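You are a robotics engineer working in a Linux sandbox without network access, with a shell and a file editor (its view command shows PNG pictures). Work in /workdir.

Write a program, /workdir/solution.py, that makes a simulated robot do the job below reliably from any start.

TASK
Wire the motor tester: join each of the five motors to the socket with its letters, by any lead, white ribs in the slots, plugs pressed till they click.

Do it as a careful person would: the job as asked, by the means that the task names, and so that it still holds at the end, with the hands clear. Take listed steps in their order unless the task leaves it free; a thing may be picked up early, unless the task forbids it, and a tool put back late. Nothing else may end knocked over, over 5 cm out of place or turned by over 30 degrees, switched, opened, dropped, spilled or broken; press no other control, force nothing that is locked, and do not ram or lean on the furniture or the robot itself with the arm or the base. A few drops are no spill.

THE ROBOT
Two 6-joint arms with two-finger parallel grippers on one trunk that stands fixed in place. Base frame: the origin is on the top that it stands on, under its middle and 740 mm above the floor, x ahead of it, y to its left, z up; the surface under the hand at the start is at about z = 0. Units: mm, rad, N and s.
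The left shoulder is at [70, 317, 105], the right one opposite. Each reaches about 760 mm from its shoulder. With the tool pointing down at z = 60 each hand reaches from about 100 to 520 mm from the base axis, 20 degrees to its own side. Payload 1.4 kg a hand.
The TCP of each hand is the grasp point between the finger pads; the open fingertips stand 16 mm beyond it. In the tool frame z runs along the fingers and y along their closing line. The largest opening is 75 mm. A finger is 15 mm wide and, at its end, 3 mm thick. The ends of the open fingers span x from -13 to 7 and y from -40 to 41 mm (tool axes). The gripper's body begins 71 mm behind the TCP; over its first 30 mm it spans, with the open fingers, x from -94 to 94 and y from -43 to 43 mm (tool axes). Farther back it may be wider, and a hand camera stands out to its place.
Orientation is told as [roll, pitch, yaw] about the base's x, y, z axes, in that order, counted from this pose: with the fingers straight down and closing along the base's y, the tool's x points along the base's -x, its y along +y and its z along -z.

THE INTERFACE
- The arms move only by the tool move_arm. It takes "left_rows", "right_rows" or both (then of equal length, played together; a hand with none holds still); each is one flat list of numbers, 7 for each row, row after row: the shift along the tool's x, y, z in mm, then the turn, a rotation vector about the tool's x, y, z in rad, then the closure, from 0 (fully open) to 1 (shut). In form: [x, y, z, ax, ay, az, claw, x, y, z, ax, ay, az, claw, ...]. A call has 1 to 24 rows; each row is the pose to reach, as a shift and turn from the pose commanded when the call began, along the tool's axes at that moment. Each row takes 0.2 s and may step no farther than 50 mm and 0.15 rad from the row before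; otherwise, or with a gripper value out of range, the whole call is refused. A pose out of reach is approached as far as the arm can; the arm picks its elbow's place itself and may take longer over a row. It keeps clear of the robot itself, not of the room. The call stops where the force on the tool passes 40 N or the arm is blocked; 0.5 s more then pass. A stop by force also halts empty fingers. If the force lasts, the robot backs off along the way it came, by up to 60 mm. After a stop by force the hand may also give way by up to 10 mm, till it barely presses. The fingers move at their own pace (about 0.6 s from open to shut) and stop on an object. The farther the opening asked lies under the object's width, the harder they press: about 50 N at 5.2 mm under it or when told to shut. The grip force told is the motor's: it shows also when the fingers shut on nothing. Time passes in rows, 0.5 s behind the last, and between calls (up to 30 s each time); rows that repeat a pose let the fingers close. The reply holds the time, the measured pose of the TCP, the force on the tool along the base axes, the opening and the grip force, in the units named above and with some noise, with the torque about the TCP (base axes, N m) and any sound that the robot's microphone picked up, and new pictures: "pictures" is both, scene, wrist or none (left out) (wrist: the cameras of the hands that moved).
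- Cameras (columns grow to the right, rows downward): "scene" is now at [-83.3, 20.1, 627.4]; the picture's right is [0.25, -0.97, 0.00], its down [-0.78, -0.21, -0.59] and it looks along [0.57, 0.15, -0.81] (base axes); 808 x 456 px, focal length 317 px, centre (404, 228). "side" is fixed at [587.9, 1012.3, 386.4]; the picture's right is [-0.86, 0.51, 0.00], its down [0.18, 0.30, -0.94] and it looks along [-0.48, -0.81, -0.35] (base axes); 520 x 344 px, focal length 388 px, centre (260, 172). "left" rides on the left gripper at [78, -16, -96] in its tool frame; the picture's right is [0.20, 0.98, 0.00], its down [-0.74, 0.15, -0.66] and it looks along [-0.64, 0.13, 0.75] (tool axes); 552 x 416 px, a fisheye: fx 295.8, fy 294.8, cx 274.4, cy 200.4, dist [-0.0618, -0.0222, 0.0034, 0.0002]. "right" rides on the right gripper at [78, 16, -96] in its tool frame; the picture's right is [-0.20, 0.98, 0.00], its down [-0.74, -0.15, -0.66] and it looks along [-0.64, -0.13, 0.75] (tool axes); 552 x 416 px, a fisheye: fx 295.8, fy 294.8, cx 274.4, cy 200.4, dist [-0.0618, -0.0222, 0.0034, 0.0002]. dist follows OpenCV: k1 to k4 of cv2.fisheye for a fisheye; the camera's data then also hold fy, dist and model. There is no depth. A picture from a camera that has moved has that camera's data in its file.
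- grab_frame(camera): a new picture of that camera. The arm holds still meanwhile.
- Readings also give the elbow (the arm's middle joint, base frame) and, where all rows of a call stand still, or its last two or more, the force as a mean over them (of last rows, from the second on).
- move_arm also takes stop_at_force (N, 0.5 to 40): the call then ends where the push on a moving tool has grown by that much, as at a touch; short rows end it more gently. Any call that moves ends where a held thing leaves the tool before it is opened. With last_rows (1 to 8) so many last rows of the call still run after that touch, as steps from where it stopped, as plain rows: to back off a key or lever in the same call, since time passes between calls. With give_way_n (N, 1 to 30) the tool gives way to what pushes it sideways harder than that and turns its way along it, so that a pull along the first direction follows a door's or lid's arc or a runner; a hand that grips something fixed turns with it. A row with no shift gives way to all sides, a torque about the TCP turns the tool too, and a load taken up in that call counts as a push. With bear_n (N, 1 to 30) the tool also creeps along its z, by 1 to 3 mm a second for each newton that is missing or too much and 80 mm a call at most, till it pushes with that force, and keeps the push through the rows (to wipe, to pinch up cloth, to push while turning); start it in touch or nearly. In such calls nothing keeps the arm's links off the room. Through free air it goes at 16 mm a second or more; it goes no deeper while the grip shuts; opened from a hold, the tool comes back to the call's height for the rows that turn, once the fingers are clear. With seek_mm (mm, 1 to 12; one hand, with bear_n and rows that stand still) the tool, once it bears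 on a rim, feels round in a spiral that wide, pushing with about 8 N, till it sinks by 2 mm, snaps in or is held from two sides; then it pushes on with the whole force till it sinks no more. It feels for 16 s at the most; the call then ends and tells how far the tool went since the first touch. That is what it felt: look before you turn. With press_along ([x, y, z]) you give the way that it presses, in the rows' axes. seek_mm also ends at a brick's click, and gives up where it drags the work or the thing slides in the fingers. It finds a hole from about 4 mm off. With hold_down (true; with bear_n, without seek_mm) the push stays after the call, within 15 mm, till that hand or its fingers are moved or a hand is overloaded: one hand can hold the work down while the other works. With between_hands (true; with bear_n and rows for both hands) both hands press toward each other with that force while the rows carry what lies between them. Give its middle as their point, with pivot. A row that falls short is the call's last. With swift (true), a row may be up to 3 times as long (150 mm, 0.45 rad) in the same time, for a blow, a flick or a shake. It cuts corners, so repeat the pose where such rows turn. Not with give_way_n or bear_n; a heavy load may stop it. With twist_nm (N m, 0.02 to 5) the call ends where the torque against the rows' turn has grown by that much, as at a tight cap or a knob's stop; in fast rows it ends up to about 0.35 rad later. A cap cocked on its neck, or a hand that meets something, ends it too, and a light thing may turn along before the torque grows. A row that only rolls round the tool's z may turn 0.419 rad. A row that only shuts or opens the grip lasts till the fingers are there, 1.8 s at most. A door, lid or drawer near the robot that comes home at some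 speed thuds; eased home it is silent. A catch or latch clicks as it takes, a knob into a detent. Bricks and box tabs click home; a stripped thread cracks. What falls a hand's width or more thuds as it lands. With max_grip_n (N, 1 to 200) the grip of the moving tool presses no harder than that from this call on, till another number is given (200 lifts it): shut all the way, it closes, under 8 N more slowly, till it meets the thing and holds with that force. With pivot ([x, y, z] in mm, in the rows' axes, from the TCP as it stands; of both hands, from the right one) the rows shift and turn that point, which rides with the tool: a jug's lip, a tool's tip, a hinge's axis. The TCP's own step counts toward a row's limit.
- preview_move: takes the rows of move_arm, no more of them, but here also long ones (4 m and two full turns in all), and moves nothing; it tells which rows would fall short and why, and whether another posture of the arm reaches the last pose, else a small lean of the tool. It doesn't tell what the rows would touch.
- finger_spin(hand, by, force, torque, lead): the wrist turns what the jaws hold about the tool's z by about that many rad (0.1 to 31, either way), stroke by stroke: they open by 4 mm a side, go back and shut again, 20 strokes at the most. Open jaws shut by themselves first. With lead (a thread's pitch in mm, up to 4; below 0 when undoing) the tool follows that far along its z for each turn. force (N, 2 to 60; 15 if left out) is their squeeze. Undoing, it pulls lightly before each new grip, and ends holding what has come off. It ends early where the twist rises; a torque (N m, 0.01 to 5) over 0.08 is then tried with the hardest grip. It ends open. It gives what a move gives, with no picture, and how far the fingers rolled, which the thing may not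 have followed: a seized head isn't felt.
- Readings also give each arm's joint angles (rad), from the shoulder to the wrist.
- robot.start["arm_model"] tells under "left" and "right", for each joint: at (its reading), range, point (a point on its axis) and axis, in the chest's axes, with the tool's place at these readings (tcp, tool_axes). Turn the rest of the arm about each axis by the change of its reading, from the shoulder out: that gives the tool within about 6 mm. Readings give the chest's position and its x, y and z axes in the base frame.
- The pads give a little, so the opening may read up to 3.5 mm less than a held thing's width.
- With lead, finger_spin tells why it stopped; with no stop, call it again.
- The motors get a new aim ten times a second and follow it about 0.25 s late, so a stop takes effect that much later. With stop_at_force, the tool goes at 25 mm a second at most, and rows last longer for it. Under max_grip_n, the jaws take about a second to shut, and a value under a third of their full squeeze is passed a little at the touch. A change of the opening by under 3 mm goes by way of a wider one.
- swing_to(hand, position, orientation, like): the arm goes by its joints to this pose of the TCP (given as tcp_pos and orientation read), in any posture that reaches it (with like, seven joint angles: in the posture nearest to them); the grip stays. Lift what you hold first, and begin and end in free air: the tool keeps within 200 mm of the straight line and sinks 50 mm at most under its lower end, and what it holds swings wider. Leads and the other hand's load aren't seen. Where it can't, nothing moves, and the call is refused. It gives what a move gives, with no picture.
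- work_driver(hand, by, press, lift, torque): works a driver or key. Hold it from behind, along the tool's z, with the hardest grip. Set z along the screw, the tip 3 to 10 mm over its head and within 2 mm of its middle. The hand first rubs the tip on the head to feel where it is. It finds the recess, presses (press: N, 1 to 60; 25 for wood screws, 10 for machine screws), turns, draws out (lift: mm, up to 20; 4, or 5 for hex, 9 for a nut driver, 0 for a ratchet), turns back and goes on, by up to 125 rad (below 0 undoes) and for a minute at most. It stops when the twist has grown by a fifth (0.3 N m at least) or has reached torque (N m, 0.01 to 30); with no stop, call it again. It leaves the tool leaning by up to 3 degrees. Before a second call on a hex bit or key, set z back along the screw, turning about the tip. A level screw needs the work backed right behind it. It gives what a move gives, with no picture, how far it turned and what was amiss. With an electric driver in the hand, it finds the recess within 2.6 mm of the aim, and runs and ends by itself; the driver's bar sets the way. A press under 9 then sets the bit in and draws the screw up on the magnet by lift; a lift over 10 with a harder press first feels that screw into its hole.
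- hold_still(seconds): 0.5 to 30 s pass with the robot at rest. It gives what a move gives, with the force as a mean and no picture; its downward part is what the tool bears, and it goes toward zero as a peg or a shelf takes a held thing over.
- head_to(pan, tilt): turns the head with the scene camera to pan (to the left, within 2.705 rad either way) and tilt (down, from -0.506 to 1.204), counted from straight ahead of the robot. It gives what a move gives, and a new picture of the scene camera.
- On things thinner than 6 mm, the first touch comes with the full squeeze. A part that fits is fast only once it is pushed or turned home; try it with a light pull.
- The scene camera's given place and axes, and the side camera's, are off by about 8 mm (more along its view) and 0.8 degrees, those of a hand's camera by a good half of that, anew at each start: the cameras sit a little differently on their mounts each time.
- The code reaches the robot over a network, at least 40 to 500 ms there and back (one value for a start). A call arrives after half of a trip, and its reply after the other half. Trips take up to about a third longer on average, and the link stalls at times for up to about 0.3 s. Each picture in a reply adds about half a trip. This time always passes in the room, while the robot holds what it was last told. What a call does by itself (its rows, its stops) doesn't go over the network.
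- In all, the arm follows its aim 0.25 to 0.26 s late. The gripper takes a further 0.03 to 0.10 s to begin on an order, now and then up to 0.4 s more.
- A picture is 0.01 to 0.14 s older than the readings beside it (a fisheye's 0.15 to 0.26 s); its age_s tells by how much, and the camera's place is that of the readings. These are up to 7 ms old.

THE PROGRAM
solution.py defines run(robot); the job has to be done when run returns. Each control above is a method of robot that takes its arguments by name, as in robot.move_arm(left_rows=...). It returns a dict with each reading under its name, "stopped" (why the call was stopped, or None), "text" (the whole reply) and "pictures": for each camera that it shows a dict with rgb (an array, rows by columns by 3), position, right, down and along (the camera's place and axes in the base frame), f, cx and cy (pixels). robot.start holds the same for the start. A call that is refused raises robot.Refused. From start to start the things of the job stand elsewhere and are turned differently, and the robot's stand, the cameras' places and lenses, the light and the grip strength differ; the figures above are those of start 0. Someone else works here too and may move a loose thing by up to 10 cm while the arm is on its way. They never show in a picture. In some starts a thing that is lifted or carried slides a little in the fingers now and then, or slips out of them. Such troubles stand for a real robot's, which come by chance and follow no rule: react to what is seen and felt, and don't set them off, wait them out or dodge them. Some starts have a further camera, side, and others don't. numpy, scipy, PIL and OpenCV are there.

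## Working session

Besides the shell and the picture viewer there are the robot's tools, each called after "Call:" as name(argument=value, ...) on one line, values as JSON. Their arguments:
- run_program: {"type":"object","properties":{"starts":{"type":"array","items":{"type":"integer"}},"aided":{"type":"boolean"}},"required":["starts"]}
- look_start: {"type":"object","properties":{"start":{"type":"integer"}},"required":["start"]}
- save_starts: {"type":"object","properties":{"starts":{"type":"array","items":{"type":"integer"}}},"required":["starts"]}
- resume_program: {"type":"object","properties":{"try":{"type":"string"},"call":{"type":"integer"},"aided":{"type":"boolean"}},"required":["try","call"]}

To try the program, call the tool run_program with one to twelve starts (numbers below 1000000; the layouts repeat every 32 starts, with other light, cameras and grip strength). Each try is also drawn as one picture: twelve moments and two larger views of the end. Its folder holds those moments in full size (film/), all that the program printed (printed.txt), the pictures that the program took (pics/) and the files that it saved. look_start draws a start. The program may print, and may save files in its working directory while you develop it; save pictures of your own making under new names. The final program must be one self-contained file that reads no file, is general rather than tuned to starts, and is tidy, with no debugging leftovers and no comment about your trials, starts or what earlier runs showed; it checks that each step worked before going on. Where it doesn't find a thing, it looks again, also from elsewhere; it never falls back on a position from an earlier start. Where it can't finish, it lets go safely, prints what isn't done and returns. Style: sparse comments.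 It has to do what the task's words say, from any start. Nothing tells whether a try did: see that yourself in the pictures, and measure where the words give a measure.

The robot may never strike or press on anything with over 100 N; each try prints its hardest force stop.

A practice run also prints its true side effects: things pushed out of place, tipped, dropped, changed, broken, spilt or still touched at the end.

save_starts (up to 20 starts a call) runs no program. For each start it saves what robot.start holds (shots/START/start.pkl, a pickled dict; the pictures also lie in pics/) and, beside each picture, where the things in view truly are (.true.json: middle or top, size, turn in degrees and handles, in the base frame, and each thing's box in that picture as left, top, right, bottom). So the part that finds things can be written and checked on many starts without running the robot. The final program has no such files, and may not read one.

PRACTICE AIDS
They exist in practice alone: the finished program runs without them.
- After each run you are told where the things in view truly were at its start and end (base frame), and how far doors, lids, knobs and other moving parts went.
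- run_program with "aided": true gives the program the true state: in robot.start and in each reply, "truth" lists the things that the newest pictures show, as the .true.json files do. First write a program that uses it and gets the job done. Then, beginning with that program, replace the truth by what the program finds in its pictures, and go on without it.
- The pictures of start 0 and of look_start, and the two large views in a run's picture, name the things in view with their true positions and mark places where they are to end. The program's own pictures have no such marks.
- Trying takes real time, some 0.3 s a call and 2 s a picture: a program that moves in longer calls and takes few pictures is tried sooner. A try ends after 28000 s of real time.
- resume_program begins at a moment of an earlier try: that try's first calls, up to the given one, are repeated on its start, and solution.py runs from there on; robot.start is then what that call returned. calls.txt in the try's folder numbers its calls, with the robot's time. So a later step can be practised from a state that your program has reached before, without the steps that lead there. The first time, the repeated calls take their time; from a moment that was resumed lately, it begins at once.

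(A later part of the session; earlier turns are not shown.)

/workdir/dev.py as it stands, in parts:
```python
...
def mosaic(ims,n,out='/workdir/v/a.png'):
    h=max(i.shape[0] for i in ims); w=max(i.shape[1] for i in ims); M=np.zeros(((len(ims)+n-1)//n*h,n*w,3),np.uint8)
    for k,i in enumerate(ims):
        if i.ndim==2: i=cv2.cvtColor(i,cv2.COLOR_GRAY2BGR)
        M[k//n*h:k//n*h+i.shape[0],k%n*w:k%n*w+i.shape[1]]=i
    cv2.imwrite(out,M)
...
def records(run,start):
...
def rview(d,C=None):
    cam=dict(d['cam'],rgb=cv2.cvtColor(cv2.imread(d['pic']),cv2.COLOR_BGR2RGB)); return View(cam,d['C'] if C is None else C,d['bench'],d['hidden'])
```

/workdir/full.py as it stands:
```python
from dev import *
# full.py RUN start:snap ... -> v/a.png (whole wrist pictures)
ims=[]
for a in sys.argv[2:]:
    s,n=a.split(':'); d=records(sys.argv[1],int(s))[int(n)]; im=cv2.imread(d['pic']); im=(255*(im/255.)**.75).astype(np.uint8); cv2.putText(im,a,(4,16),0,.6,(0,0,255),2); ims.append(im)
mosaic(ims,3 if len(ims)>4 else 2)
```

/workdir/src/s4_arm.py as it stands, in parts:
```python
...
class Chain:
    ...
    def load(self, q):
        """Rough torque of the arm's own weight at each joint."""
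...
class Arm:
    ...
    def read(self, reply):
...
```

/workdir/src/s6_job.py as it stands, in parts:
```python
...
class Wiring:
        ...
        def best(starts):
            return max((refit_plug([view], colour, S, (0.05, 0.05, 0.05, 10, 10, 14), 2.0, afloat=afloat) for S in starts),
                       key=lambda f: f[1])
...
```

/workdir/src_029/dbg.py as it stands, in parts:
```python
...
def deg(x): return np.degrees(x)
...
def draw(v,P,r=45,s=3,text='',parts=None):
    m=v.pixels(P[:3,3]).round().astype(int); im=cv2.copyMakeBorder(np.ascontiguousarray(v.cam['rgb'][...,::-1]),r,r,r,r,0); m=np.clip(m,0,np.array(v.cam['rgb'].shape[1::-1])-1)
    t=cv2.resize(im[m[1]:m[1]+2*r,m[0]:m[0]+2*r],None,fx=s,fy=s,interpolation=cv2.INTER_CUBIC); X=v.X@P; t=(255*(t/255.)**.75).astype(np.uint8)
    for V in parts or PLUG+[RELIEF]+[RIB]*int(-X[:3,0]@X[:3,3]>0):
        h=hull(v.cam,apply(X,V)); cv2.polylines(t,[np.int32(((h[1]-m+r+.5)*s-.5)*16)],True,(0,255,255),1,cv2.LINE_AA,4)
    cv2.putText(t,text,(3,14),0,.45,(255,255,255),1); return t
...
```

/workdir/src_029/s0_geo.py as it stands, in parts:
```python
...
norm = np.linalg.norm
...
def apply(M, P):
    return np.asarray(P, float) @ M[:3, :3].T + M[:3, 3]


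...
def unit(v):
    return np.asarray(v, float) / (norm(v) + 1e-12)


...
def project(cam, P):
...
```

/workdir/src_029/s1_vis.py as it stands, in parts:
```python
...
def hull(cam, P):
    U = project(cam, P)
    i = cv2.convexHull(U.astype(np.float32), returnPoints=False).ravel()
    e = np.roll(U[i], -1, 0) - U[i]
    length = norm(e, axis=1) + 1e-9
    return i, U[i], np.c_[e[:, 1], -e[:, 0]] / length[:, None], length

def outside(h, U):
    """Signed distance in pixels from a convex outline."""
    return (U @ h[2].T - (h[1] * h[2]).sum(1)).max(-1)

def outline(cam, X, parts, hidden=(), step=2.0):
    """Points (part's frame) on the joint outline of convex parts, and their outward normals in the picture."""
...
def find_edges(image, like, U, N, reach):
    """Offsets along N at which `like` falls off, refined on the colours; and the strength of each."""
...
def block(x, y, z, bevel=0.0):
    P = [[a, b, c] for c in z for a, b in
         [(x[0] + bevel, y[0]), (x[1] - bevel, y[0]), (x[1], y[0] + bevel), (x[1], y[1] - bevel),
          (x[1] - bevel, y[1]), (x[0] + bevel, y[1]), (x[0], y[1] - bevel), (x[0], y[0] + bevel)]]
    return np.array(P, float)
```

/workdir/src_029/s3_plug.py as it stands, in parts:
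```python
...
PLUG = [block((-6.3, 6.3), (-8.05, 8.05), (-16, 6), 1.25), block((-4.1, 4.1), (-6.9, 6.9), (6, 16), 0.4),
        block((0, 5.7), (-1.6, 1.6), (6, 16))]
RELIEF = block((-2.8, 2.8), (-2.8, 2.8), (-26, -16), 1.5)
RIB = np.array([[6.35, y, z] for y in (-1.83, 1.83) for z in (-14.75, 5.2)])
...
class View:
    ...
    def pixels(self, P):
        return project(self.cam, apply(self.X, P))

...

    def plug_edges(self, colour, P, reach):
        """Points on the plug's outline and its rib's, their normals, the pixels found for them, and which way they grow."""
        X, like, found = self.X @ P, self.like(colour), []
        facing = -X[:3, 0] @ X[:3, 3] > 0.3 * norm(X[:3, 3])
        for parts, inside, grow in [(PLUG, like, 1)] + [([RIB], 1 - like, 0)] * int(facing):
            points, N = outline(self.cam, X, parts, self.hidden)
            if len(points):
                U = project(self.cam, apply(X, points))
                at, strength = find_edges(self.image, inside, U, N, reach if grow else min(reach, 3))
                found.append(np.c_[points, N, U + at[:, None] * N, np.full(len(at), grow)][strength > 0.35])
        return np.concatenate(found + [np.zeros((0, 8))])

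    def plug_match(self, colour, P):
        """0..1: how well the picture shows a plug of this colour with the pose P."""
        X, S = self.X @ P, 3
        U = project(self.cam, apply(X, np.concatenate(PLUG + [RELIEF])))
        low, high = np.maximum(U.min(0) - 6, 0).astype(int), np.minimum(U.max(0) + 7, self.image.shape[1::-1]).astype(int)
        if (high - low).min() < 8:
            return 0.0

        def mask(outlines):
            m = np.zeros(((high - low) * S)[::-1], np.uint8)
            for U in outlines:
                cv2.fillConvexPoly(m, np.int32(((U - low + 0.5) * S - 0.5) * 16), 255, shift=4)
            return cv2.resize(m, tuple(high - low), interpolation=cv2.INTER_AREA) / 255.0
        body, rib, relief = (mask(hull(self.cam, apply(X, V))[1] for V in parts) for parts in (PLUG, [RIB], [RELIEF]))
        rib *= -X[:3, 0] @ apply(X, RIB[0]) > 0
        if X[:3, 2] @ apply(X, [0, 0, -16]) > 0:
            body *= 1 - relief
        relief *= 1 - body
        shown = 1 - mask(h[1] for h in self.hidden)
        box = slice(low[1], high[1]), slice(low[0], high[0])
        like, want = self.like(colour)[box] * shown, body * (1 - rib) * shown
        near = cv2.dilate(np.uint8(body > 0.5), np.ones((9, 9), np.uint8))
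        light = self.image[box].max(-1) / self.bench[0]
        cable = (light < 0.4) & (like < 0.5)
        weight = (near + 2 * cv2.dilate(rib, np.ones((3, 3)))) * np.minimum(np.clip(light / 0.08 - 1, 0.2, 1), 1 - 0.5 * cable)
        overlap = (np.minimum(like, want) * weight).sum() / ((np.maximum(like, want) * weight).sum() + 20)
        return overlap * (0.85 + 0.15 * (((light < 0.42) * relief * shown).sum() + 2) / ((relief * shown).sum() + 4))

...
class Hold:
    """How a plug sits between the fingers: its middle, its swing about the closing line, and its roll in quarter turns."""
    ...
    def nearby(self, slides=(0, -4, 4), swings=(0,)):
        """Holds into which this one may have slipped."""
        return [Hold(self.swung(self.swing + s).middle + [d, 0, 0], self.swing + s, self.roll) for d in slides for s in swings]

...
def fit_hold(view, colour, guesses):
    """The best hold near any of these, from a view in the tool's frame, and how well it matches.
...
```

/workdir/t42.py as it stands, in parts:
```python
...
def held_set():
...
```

```bash
cd /workdir && python3 - <<'EOF'
p='src/s3_plug.py'; s=open(p).read()
old=s[s.index("    def plug_edges("):s.index("    def plug_match(")]
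new='''    def plug_edges(self, colour, P, reach):
        """Points on the outlines of the plug, its rib and its lead's root; their normals, their pixels, and whether they grow."""
        X, like, found = self.X @ P, self.like(colour), []
        facing = -X[:3, :3].T @ unit(X[:3, 3])
        marks = [([RIB], min(reach, 3))] * int(facing[0] > 0.3) + [([RELIEF], reach)] * int(facing[2] < -0.25)
        body = hull(self.cam, apply(X, PLUG[0]))
        for parts, span in [(PLUG, reach)] + marks:
            points, N = outline(self.cam, X, parts, self.hidden, 2.0 if parts[0] is not RELIEF else 1.0)
            if len(points):
                U, whole = project(self.cam, apply(X, points)), parts is PLUG
                at, strength = find_edges(self.image, like if whole else 1 - like, U, N, span)
                keep = (strength > 0.35) & (whole | (outside(body, U + N) < 0))
                found.append(np.c_[points, N, U + at[:, None] * N, np.full(len(at), whole)][keep])
        return np.concatenate(found + [np.zeros((0, 8))])

'''
s=s.replace(old,new); open(p,'w').write(s)
EOF
cat > t43.py <<'EOF'
from t42 import *
S=held_set(); S=[d for k,d in enumerate(S) if (d['roll']%2 or k%5==0) and not (d['start']==5 and 55<=d['n']<=59) and not (d['start']==3 and d['n']>100)]
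def ev(show=False):
    E={0:[],1:[]}; ims=[]
    for d in S:
        v=rview(d); h0=Hold(d['P'][:3,3],d['sw'],d['roll'])
        h,m=fit_hold(v,d['colour'],h0.nearby((0,),(0,-.2,.2))+h0.nearby((-4,4)))
        t=max(d['cands']) if d['roll']%2 and d['tilt']>9 else min(d['cands'],key=lambda c:abs(c-h.swing))
        E[d['roll']%2].append([deg(h.swing-t),*(h.middle-d['m'])[[0,2]],m])
        if show and d['roll']%2 and d['tilt']>9: print(d['start'],d['n'],round(deg(h.swing)),round(deg(t)),end=' | '); ims.append(draw(v,h.pose,r=36,s=3,text=f"{d['start']}:{d['n']} {deg(h.swing):.0f}/{deg(t):.0f}"))
    print()
    for p in E: e=np.array(E[p]); print(p,len(e),'mean',e.mean(0).round(2).tolist(),'sd',e.std(0).round(2).tolist(),np.percentile(e[:,0],[2,10,50,90,98]))
    if show: mosaic(ims[::3][:18],6)
if __name__=='__main__': ev(True)
EOF
time python3 t43.py
```

```text
2 17 -4 0 | 2 79 11 15 | 10 17 5 10 | 10 45 18 27 | 10 46 22 28 | 10 47 20 27 | 10 48 22 28 | 10 49 20 27 | 10 50 20 25 | 10 51 18 26 | 10 52 20 25 | 10 53 13 26 | 10 54 19 24 | 10 55 20 23 | 10 87 11 16 | 10 121 9 13 | 0 15 -4 7 | 0 83 16 23 | 0 84 17 24 | 0 112 6 11 | 0 116 6 12 | 6 41 2 6 | 6 75 35 38 | 6 76 30 39 | 6 77 32 39 | 6 78 33 39 | 6 79 34 39 | 6 80 34 40 | 6 81 34 39 | 6 86 -4 11 | 6 87 4 12 | 14 29 0 4 | 14 36 -5 0 | 14 50 10 13 | 14 115 5 9 | 3 17 -3 2 | 3 55 5 9 | 5 17 -1 3 | 5 46 18 27 | 5 47 19 28 | 5 48 18 28 | 5 49 21 27 | 5 50 21 28 | 5 51 26 33 | 5 52 9 35 | 5 53 4 34 | 5 54 8 34 | 22 84 3 8 | 22 128 10 16 | 22 129 8 17 | 22 134 11 17 | 
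0 80 mean [-0.52, -0.66, 0.96, 0.92] sd [2.41, 0.89, 1.15, 0.04] [-4.6 -3.3 -0.7  2.9  3.7]
1 133 mean [-3.38, 0.2, -0.54, 0.87] sd [5.76, 1.53, 2.2, 0.04] [-18.7  -7.9  -4.6   4.5   6.4]
real	0m29.676s
user	0m29.166s
sys	0m0.841s
```

View /workdir/v/a.png

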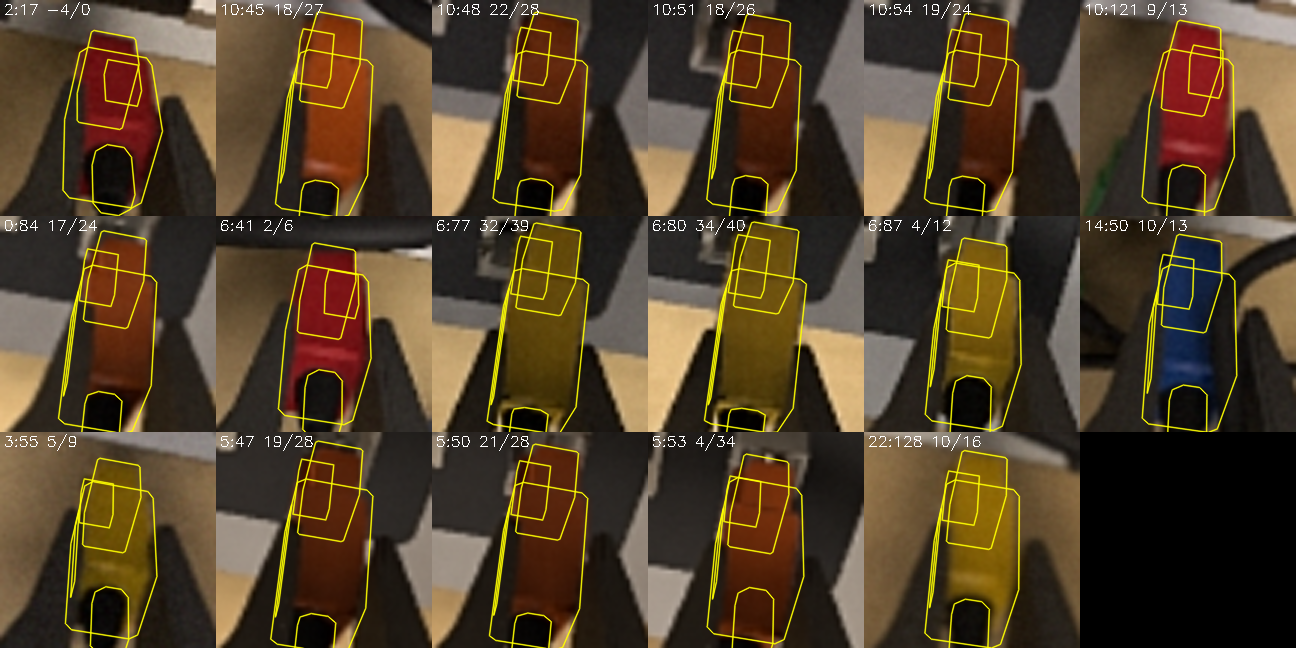

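```bash
cd /workdir && cat > t44.py <<'EOF'
from t42 import *
import t42,dev
S=[d for k,d in enumerate(held_set()) if (d['roll']%2 and k%2==0 or k%10==0) and not (d['start']==5 and 55<=d['n']<=59) and not (d['start']==3 and d['n']>100)]
V=[rview(d) for d in S]
for r,z0 in ((2.8,-16),(3.3,-16),(3.8,-16)):
    dev.RELIEF[:]=block((-r,r),(-r,r),(-26,z0),r*.55)
    E=[]
    for d,v in zip(S,V):
        t=max(d['cands']) if d['roll']%2 and d['tilt']>9 else min(d['cands'],key=lambda c:abs(c-d['sw']))
        h,m=fit_hold(v,d['colour'],[Hold(d['m'],t,d['roll'])])
        E.append([d['roll']%2,d['tilt'],deg(t),deg(h.swing-t),*(h.middle-d['m'])[[0,2]],m])
    E=np.array(E)
    for name,k in (('even',E[:,0]==0),('odd small',(E[:,0]==1)&(E[:,1]<=9)),('odd tilt',(E[:,0]==1)&(E[:,1]>9)&(E[:,2]<18)),('odd large',(E[:,0]==1)&(E[:,2]>=18))):
        print(r,name,k.sum(),E[k,3:].mean(0).round(2).tolist(),E[k,3:].std(0).round(2).tolist())
EOF
python3 t44.py
```

```text
2.8 even 40 [-1.55, 0.01, 0.06, 0.91] [2.52, 0.69, 0.11, 0.03]
2.8 odd small 41 [-0.26, -0.01, 0.07, 0.87] [5.14, 0.72, 0.17, 0.05]
2.8 odd tilt 9 [-3.76, -0.62, 0.1, 0.88] [1.3, 0.77, 0.08, 0.02]
2.8 odd large 16 [-3.32, -0.24, 0.35, 0.89] [2.1, 0.64, 0.17, 0.02]
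3.3 even 40 [-0.62, -0.22, 0.06, 0.9] [2.44, 0.7, 0.08, 0.03]
3.3 odd small 41 [0.33, -0.14, 0.06, 0.87] [5.31, 0.68, 0.17, 0.05]
3.3 odd tilt 9 [-2.49, -0.7, 0.08, 0.86] [0.82, 0.65, 0.06, 0.03]
3.3 odd large 16 [-2.64, -0.33, 0.3, 0.88] [1.84, 0.62, 0.16, 0.02]
3.8 even 40 [0.33, -0.5, 0.08, 0.88] [2.46, 0.69, 0.09, 0.04]
3.8 odd small 41 [1.15, -0.3, 0.05, 0.86] [5.34, 0.69, 0.17, 0.05]
3.8 odd tilt 9 [-1.35, -0.88, 0.07, 0.85] [0.87, 0.67, 0.05, 0.03]
3.8 odd large 16 [-1.92, -0.41, 0.25, 0.87] [1.61, 0.6, 0.14, 0.02]
```

```bash
cd /workdir && sed -i 's/^RELIEF = .*/RELIEF = block((-3.2, 3.2), (-3.2, 3.2), (-26, -16), 1.75)/' src/s3_plug.py && python3 - <<'EOF'
from dev import *
ims=[]
for s in (10,0,6,14):
    R=records('030',s); best=[]
    for d in R:
        v=rview(d); e=d['C'][:3,3]
        if d['text'].startswith(('plug','near')):
            for side in (1,-1):
                p=np.array([63,side*161,10.]); u=v.pixels(p)
                if side*e[1]>215 and 60<u[0]<490 and 50<u[1]<280 and apply(v.X,p)[2]>0: best.append((norm(e-p),d['n'],side))
    for _,n,side in sorted(best)[:2]:
        v=rview(R[n]); u=v.pixels(np.array([63,side*161,20.])).astype(int); im=cv2.copyMakeBorder(v.cam['rgb'][...,::-1],80,80,80,80,0)[u[1]:u[1]+160,u[0]:u[0]+160]
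        im=cv2.resize((255*(im/255.)**.6).astype(np.uint8),None,fx=2,fy=2,interpolation=cv2.INTER_CUBIC)
        for p in ([42,161.3,6],[85,161.3,6],[42,161.3,52],[85,161.3,52],[63,180,6],[63,165,6]):
            w=(v.pixels(np.array(p)*[1,side,1])-u+80+.5)*2; cv2.circle(im,tuple(np.int32(w)),2,(0,0,255),-1)
        ims.append(im)
mosaic(ims,4)
EOF
```

```text
(no output)
```

View /workdir/v/a.png

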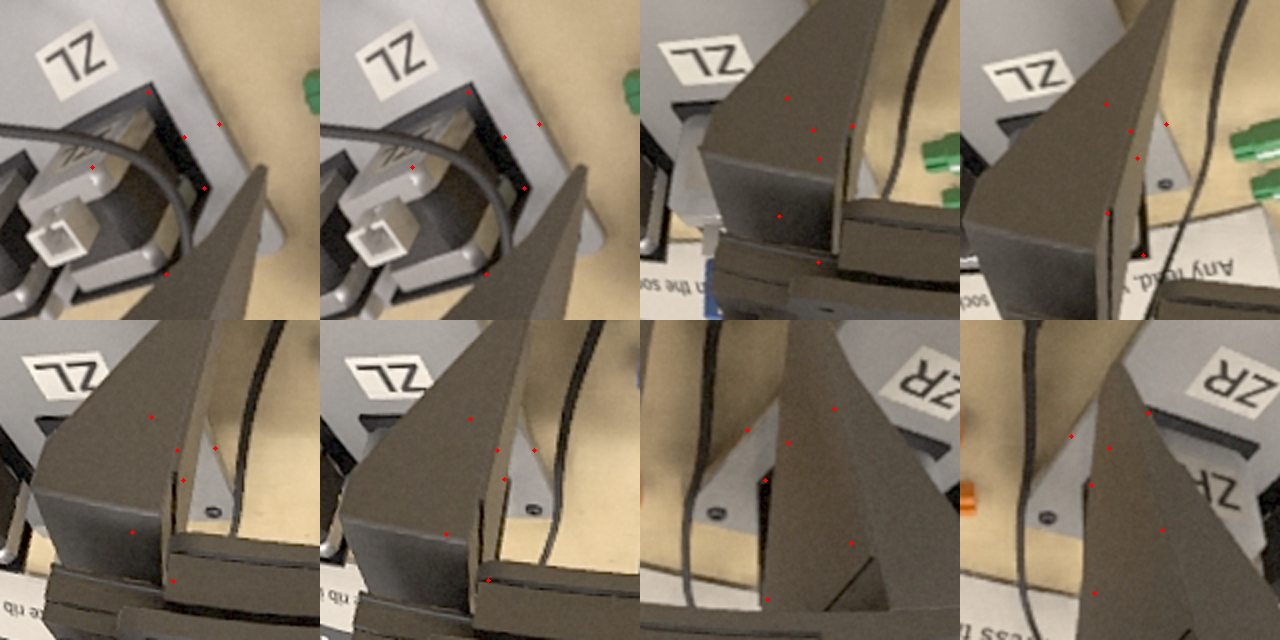

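```bash
cd /workdir && ls runs/030_start10/pics | tail -6; python3 - <<'EOF'
import json,glob
for s in (10,0,6):
    f=sorted(glob.glob(f'runs/030_start{s}/pics/*.true.json'))
    print(len(f))
    if f:
        for t in json.load(open(f[-1]))['things']:
            if t['name'].endswith('plugged lead'): print({k:v for k,v in t.items() if k!='box'})
EOF
awk '/^==.* t 272/,/^==.* t 355/' runs/030_start3/log.txt | grep -v "fix\|snap [0-9]\|creep" | sed -n '/pivot/,$p' | cut -c1-200 | head -14; python3 full.py 030 3:54 3:55 3:56 3:63
```

```text
443_left.json
443_left.png
444_scene.json
444_scene.png
445_side.json
445_side.png
0
0
0
  pivot 0 [  63.  -190.4   31.9] [0. 1. 0.] goal 2 [-24.  24.] expect [-6.1 -1.5 24.8] 2
    go q [ 654.  147. 1995.  684. 1215. -934.] way [   4.   30.  613. -644.    1.    5.] lag [ -0.3  23.2  42.1 -48.6 -44.2  -4. ] err [ 6.3  3.9 10.8] 
    go q [  547.    56.  2022.   806.  1144. -1047.] way [-78. -89. -36. 157. -21. -82.] lag [-23.3  -9.   -5.2  90.7  81.6  -8.8] err [-0.6  2.1 -0.1] F
  first 6.109999999999999 [-0.6  2.1 -0.1] <[  63. -171.   40.] y-90 t15> <[  55. -138.   70.] y-91 t10> T[ 16.  -7. -16.]
    go q [ 810.  494. 1552. 1270. 1635. -783.] way [  58.  130. -132.  136.  114.   67.] lag [ 12.   16.1 -23.  129.7 117.3 -28.9] err [-2.8  1.  -9.6] F
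  wall 0 [-2.8  1.  -9.6] [ 2.8 -1.8 -3.2] <[  60. -172.   23.] y-87 t18> <[  55. -140.   71.] y-92 t2>
  HEARD pop call 127
    go q [ 843.  501. 1392. 1416. 1668. -800.] way [ -1. -16. -96. 112.   0.  -1.] lag [  2.  -21.   -8.3  15.9  16.   -4.7] err [ 1.  -2.5 -1.7] 
  held [-3.7  0.6 25.4] 2 3 0.84 w 12.2 7.4 <[  64. -182.   61.] y-90 t20> <[  55. -140.   71.] y-92 t2> T[-6.  0. 27.]
    go q [ 889. -206. 2148. 1211. 1526. -768.] way [ -11.   91.  326. -263.  -20.  -10.] lag [-3.8 10.3  7.8 -4.5 -5.9 -4.9] err [ -2.    2.3 -10. ] 
  held [-4.3  0.1 25.4] 3 3 0.87 w 11.6 32.3 <[-58. -99.  63.] y-90 t8> <[  55. -140.   71.] y-92 t2> T[-5.  0. 26.]
    go q [ 853. -220. 2178. 1148. 1514. -803.] way [  1.   8.  50. -58.   0.   1.] lag [ -2.5  18.4  25.8 -18.7  -1.6  -3.2] err [ 0.7 -1.6  5.7] 
  held [-4.4  0.9 25.3] 4 3 0.88 w 11.6 32.4 <[ -49. -102.   58.] y-90 t6> <[  55. -140.   71.] y-92 t1> T[-5. -1. 25.]
  felt 1.0 lag [ 0.7 -1.6  5.7] nose [ 1.8 -2.2 -0.6] mid [ 7.5 -2.4 15.4] <[ -49. -102.   58.] y-90 t6> <[  55. -140.   71.] y-92 t1>
```

View /workdir/v/a.png

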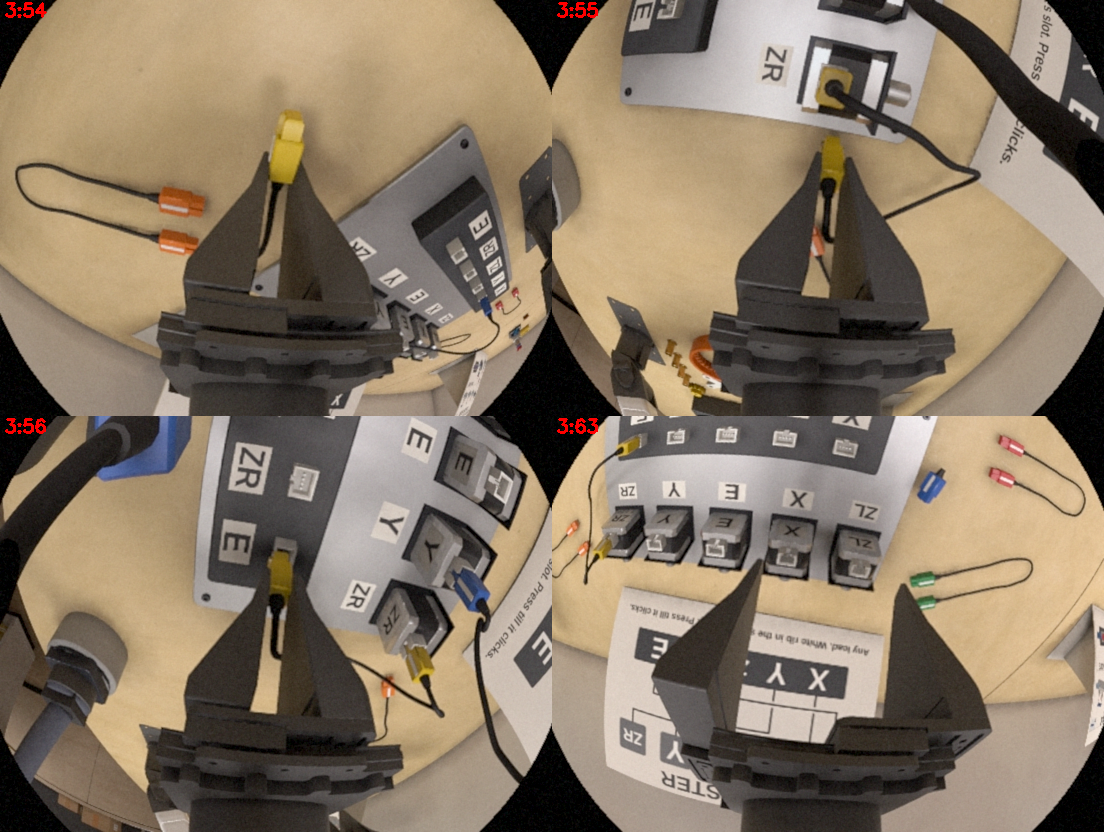

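```bash
cd /workdir && ls && wc -l src/*.py && cat src/s5_plan.py
```

```text
b.sh
ba.pkl
ba.py
ba2.pkl
ba2.py
boards.pkl
d023.pkl
dev.py
fitfinger.py
fitplug.py
fix023.pkl
full.py
held030.pkl
lg.sh
lg2.py
lg3.py
lgo.sh
lp.sh
mk.sh
mk023.py
obs.pkl
obs023.pkl
pics
recs.pkl
runs
shots
show.py
snaps.py
solution.py
src
src_024
src_025
src_027
src_028
src_029
start0
t1.py
t10.py
t11.py
t12.py
t13.py
t14.py
t15.py
t16.py
t17.py
t18.py
t19.py
t2.py
t20.py
t21.py
t22.py
t23.py
t24.py
t25.py
t26.py
t27.py
t28.py
t29.py
t3.py
t30.py
t31.py
t32.py
t33.py
t34.py
t35.py
t36.py
t37.py
t38.py
t39.py
t4.py
t40.py
t41.py
t42.py
t43.py
t44.py
t5.py
t6.py
t7.py
t8.py
t9.py
util.py
v
x_land.py
    46 src/arm0.py
    33 src/base0.py
   181 src/board.py
    38 src/dbg.py
    40 src/exp0.py
    52 src/geo.py
     2 src/k0.py
   114 src/s0_geo.py
    85 src/s1_vis.py
   147 src/s2_board.py
   275 src/s3_plug.py
   289 src/s4_arm.py
   200 src/s5_plan.py
   587 src/s6_job.py
   104 src/vis.py
    22 src/x0.py
    53 src/x1.py
    26 src/x2.py
    11 src/x3.py
    41 src/x4.py
  2346 total
# ---------------------------------------------------------------- planning
SOCKET_AXES = axes(np.array([-1.0, 0, 0]), -UP)
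WALLS = {side: (np.array([63, side * 161.3, 46]), np.array([0, -side, 0.0])) for side in (1, -1)}
FINGERTIP = np.array([6.5, 0, 16])
LEAD_REACH = 270.0


def fingertips(width):
    """Points on the fingers' last 18 mm."""
    return np.array([[x, side * (width / 2 + y), z] for side in (-1, 1)
                     for z, back, thick in ((16, -4.6, 2.8), (7, -13, 4.4), (-2, -21, 5.9))
                     for x in np.linspace(6.5, back, 3) for y in (0, thick)])


def hand(width):
    """Points on the rest of the hand and its camera."""
    heel = [(-30, -10, 9), (-36, -17, 11), (-43, -25, 14), (-50, -30, 16), (-56, -35, 18), (-66, -39, 20), (-75, -43, 21), (-94, -49, 24)]
    front = [(x, z, thick) for x in (6.5, -15) for z, thick in ((-11, 9), (-21, 13), (-33, 17), (-49, 24))]
    fingers = [[x, side * (width / 2 + y), z] for side in (-1, 1) for x, z, thick in heel + front for y in (0, thick / 2, thick)]
    palm = [[x, y, -71] for x in np.linspace(-94, 8, 8) for y in np.linspace(-43, 43, 7)]
    body = [[x, y, z] for x in (-94, -43, 8) for y in (-43, 0, 43) for z in (-90, -115, -150, -190)]
    camera = [[x, y, z] for x in (40, 72, 96) for y in (-29, -5) for z in (-94, -120)]
    return np.array(fingers + palm + body + camera, float)


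def seated_pose(socket, depth=10.0):
    return pose(SOCKET_AXES, SOCKETS[socket] + (16 - depth) * UP)


class Planner:
    def __init__(self, arm, seated):
        self.arm, self.seated = arm, seated

    def clearance(self, P, more=()):
        """Least distance of these points from the tester, the seated plugs, the arm's foot and the mast."""
        plugs = [[SOCKETS[s] - (6.3, 8, 0), SOCKETS[s] + (6.3, 8, 34)] for s in self.seated]
        solids = np.array([*SOLIDS, *plugs, *more])
        d = np.maximum(solids[:, 0] - P[:, None], P[:, None] - solids[:, 1])
        gaps = [(norm(np.maximum(d, 0), axis=-1) + np.minimum(d.max(-1), 0)).min(), P[:, 2].min()]
        mast = self.arm.calibration.base[:3, 3]
        for centre, radius, top in ((self.arm.foot, 45, 130), (mast, 54, 55), (mast, 34, 600)):
            gaps.append(np.maximum(norm(P[:, :2] - centre[:2], axis=1) - radius, P[:, 2] - top).min())
        return min(gaps)

    def crowding(self, G, width):
        """0 where the hand has ample room, over 1 where it would touch something."""
        P = apply(G, hand(width))
        sign = np.minimum(P[:, 0] - 140 - 0.55 * P[:, 2], 310 - np.abs(P[:, 1])).max()
        return max(0, 1.1 - self.clearance(P) / 12) + np.clip(sign / 60, 0, 0.5)

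    def tangle(self, G):
        """0..1: how deep the hand reaches in among the leads that are plugged in."""
        P, depth = apply(G, hand(16)), 0.0
        for colour in set(self.seated.values()):
            ends = [SOCKETS[s][:2] for s, c in self.seated.items() if c == colour]
            gap = norm(P[:, None, :2] - np.linspace(ends[0], ends[-1], 8), axis=-1).min(1)
            depth = max(depth, (np.clip((45 - gap) / 30, 0, 1) * np.clip((185 - P[:, 2]) / 60, 0, 1)).max())
        return depth

    def swings(self, socket, roll):
        """The swings at which a plug held with this roll can be pressed into the socket."""
        good = []
        for swing in rad(np.arange(-24, 25, 4)):
            hold = Hold.by_tail(swing, roll, 8)
            poses = [seated_pose(socket, d) @ inv(hold.pose) for d in (-15, 10, 28)]
            if all(self.arm.reaches(G) for G in poses) and self.crowding(poses[1], 24) < 0.8:
                good.append(swing)
        return good

    def pivot(self, hold, goal, side):
        """Tool poses that turn the plug against the end motor's side, and the hold to expect; None if there are none.

        The nose is pushed on the wall till the fingertips touch that too. Then the tool leans over till the swing is right.
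        """
        point, inward = WALLS[side]

        def touching(lean):
            R = leaning(inward, lean)
            return pose(R, point + 5 * np.tan(min(lean, 0)) * inward - R @ FINGERTIP)

        def needed_lean(swing):
            x, _, z = hold.swung(swing).tip - FINGERTIP
            return np.arctan2(-x, z)
        goal = next((s for s in goal + rad(np.arange(0, 40, 2)) if self.arm.reaches(touching(needed_lean(s)), 0.05)), None)
        if goal is None or goal > hold.swing:
            return None
        last = needed_lean(goal)
        first = min(np.clip(rad(48) - hold.swing, rad(-28), rad(10)), last)
        stop = touching(first)
        reach = (apply(stop, hold.tip) - point) @ inward
        start = shifted(stop, -max(reach, 0) * (inward + np.tan(max(0, hold.swing + first - rad(8))) * UP) - 2 * UP)
        start = shifted(start, UP * max(0, 20 - apply(start, hold.tip)[2]))
        return [start] + [touching(lean) for lean in np.linspace(first, last, int((last - first) / 0.2) + 2)], hold.swung(goal)

    def grasp_pose(self, P, swing, roll):
        """(tool pose, hold, cost) for a plug with the pose P, or None."""
        closing = P[:3, :3] @ rot([0, 0, -roll * np.pi / 2])[:, 1]
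        turn = min(rad([0, 4, -4, 8, -8]), key=lambda t: max(0.15, abs((rot(P[:3, 2] * t) @ closing)[2])) + 0.2 * abs(t))
        G = P @ pose(rot([0, 0, turn])) @ inv(Hold.by_tail(swing, roll).pose)
        if -G[2, 2] < np.cos(rad(45)):
            return None
        tips = apply(G, np.r_[fingertips(24), fingertips(16)])
        for lift in np.arange(max(0, 0.2 - tips[:, 2].min()), 9, 0.5):
            if self.clearance(tips - lift * G[:3, 2]) > 0.1:
                G = shifted(G, -lift * G[:3, 2])
                return G, Hold(apply(inv(G), P[:3, 3]), swing, roll), max(0, lift - 4) / 3
        return None

    def grasps(self, P, rolls=range(4)):
        """(cost, tool pose, hold) of every way to take the plug. At a small swing the palm would push on its lead."""
        found = []
        for roll in rolls:
            for swing in rad(np.arange(-110, 101, 5)):
                grasp = self.grasp_pose(P, swing, roll)
                if grasp is None:
                    continue
                G, hold, cost = grasp
                crowding = self.crowding(G, 26)
                slack = -1 if crowding > 1 else min(self.arm.slack(G) - 0.03, self.arm.slack(shifted(G, 30 * way_out(G))))
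                if slack > 0:
                    steep = max(0, np.arccos(-G[2, 2]) - rad(20))
                    awkward = min(2 * max(0, rad(65) - abs(swing)), 1.2) + 0.8 * max(0, abs(swing) - rad(65))
                    tight = 10 * max(0, 0.06 - slack) + 3 * max(0, crowding - 0.7)
                    found.append((cost + crowding + tight + self.tangle(G) + awkward + 1.5 * steep + 0.4 * (roll % 2), G, hold))
        return sorted(found, key=lambda g: g[0])

    def choose(self, P, socket):
        """(cost, hold, whether the plug can then be plugged in) of the best grasp, or None."""
        grasps = self.grasps(P)
        swings = {roll: self.swings(socket, roll) for roll in {hold.roll for _, _, hold in grasps}}
        usable = [(cost + 0.1 * max(0, 5 - len(swings[hold.roll])), hold, True) for cost, _, hold in grasps
                  if swings[hold.roll] and hold.swing > min(swings[hold.roll])]
        return min(usable or [(cost + 5, hold, False) for cost, _, hold in grasps], key=lambda g: g[0], default=None)

    def lookout(self, p, towards):
        """A tool pose from which the camera sees the point p aslant, from the side `towards` as nearly as may be."""
        mount, points = self.arm.calibration.mount, np.r_[fingertips(70), hand(70)]

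        def plain_cost(G):
            sight, (x, y, z) = apply(G, mount[:3, 3]) - p, apply(inv(G @ mount), p)
            aside, high = abs(np.arctan2(x, z)), -np.arctan2(y, z)
            off = 0.1 * aside + max(0, aside - 0.5) + max(0, high - 0.48) + max(0, 0.05 + min(aside, 0.2) - high)
            return norm(sight) / 80 + 5 * off - 3 * unit(sight) @ towards
        poses = [pose(leaning(h, 0), p + height * UP + back * h + side * np.cross(UP, h))
                 for h in map(heading, rad(np.arange(0, 360, 15))) for side in (0, -70, 70)
                 for height, back in ((70, 40), (100, 50), (70, 0), (100, 10), (100, -20), (130, -20))]
        least, best = np.inf, None
        for G in sorted(poses, key=plain_cost):
            if plain_cost(G) > least:
                break
            G = self.arm.eased(G)
            if self.arm.reaches(G, 0.02) and self.clearance(apply(G, points)) > 20:
                line = p + np.linspace(0.08, 0.6, 14)[:, None] * (apply(G, mount[:3, 3]) - p)
                cost = plain_cost(G) + max(0, 2 - self.clearance(line) / 3) + 2 * self.tangle(G) + 2 * self.crowding(G, 70)
                if cost < least:
                    least, best = cost, G
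        return best

    def resting_place(self, hold, anchor, avoid):
        """A tool pose that lays the held plug down across the line to the arm's foot, where it can be taken from either side."""
        here, side, options = self.arm.tool, np.sign(hold.swing) or 1, []
        lean = side * np.clip(np.pi / 2 - abs(hold.swing), rad(-20), rad(22))
        for x in range(-160, 101, 20):
            for y in range(-320, 321, 20):
                p = np.array([x, y, 0.0])
                span = 200 if anchor is None else norm((p - anchor)[:2])
                if span > LEAD_REACH or abs(y) < 205 and x > -140 and abs(x) > 10:
                    continue
                inward = np.arctan2(*(self.arm.foot - p)[1::-1])
                for turn in rad([-103, 103]):
                    h = heading(inward + turn)
                    natural = here[:3, 0] * side if anchor is None else unit((p - anchor) * [1, 1, 0])
                    near = min([norm((p - o)[:2]) for o in avoid] + [60])
                    cost = (norm((p - here[:3, 3])[:2]) / 200 - side * h @ natural + max(0, 190 - span) / 60
                            + (60 - near) / 15 + 0.7 * (abs(y) < 205) + 1.0 * (abs(y) < 205 and x > -140))
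                    options.append((cost, p, h))
        for _, p, h in sorted(options, key=lambda o: o[0])[:150]:
            R = leaning(h, lean)
            G = pose(R, p - R @ hold.middle)
            P = apply(G, np.r_[fingertips(24), apply(hold.pose, np.concatenate(PLUG))])
            G = shifted(G, UP * (0.5 - (P[:, 2] - support(P)).min()))
            if G[2, 3] < 55 and self.arm.reaches(G) and self.crowding(G, 26) < 0.3:
                return G
        return None


def way_out(G):
    """The steepest way up from a grasp along which neither finger meets the plug."""
    return unit(UP - G[2, 1] * G[:3, 1])


def fits(swing, swings):
    return min(abs(swing - s) for s in swings) < rad(5)


def middle_swing(swings):
    """The swing nearest to straight that leaves some room to both sides."""
    low, high = min(swings) + rad(6), max(swings) - rad(6)
    return np.clip(rad(2), low, high) if low < high else (low + high) / 2
```

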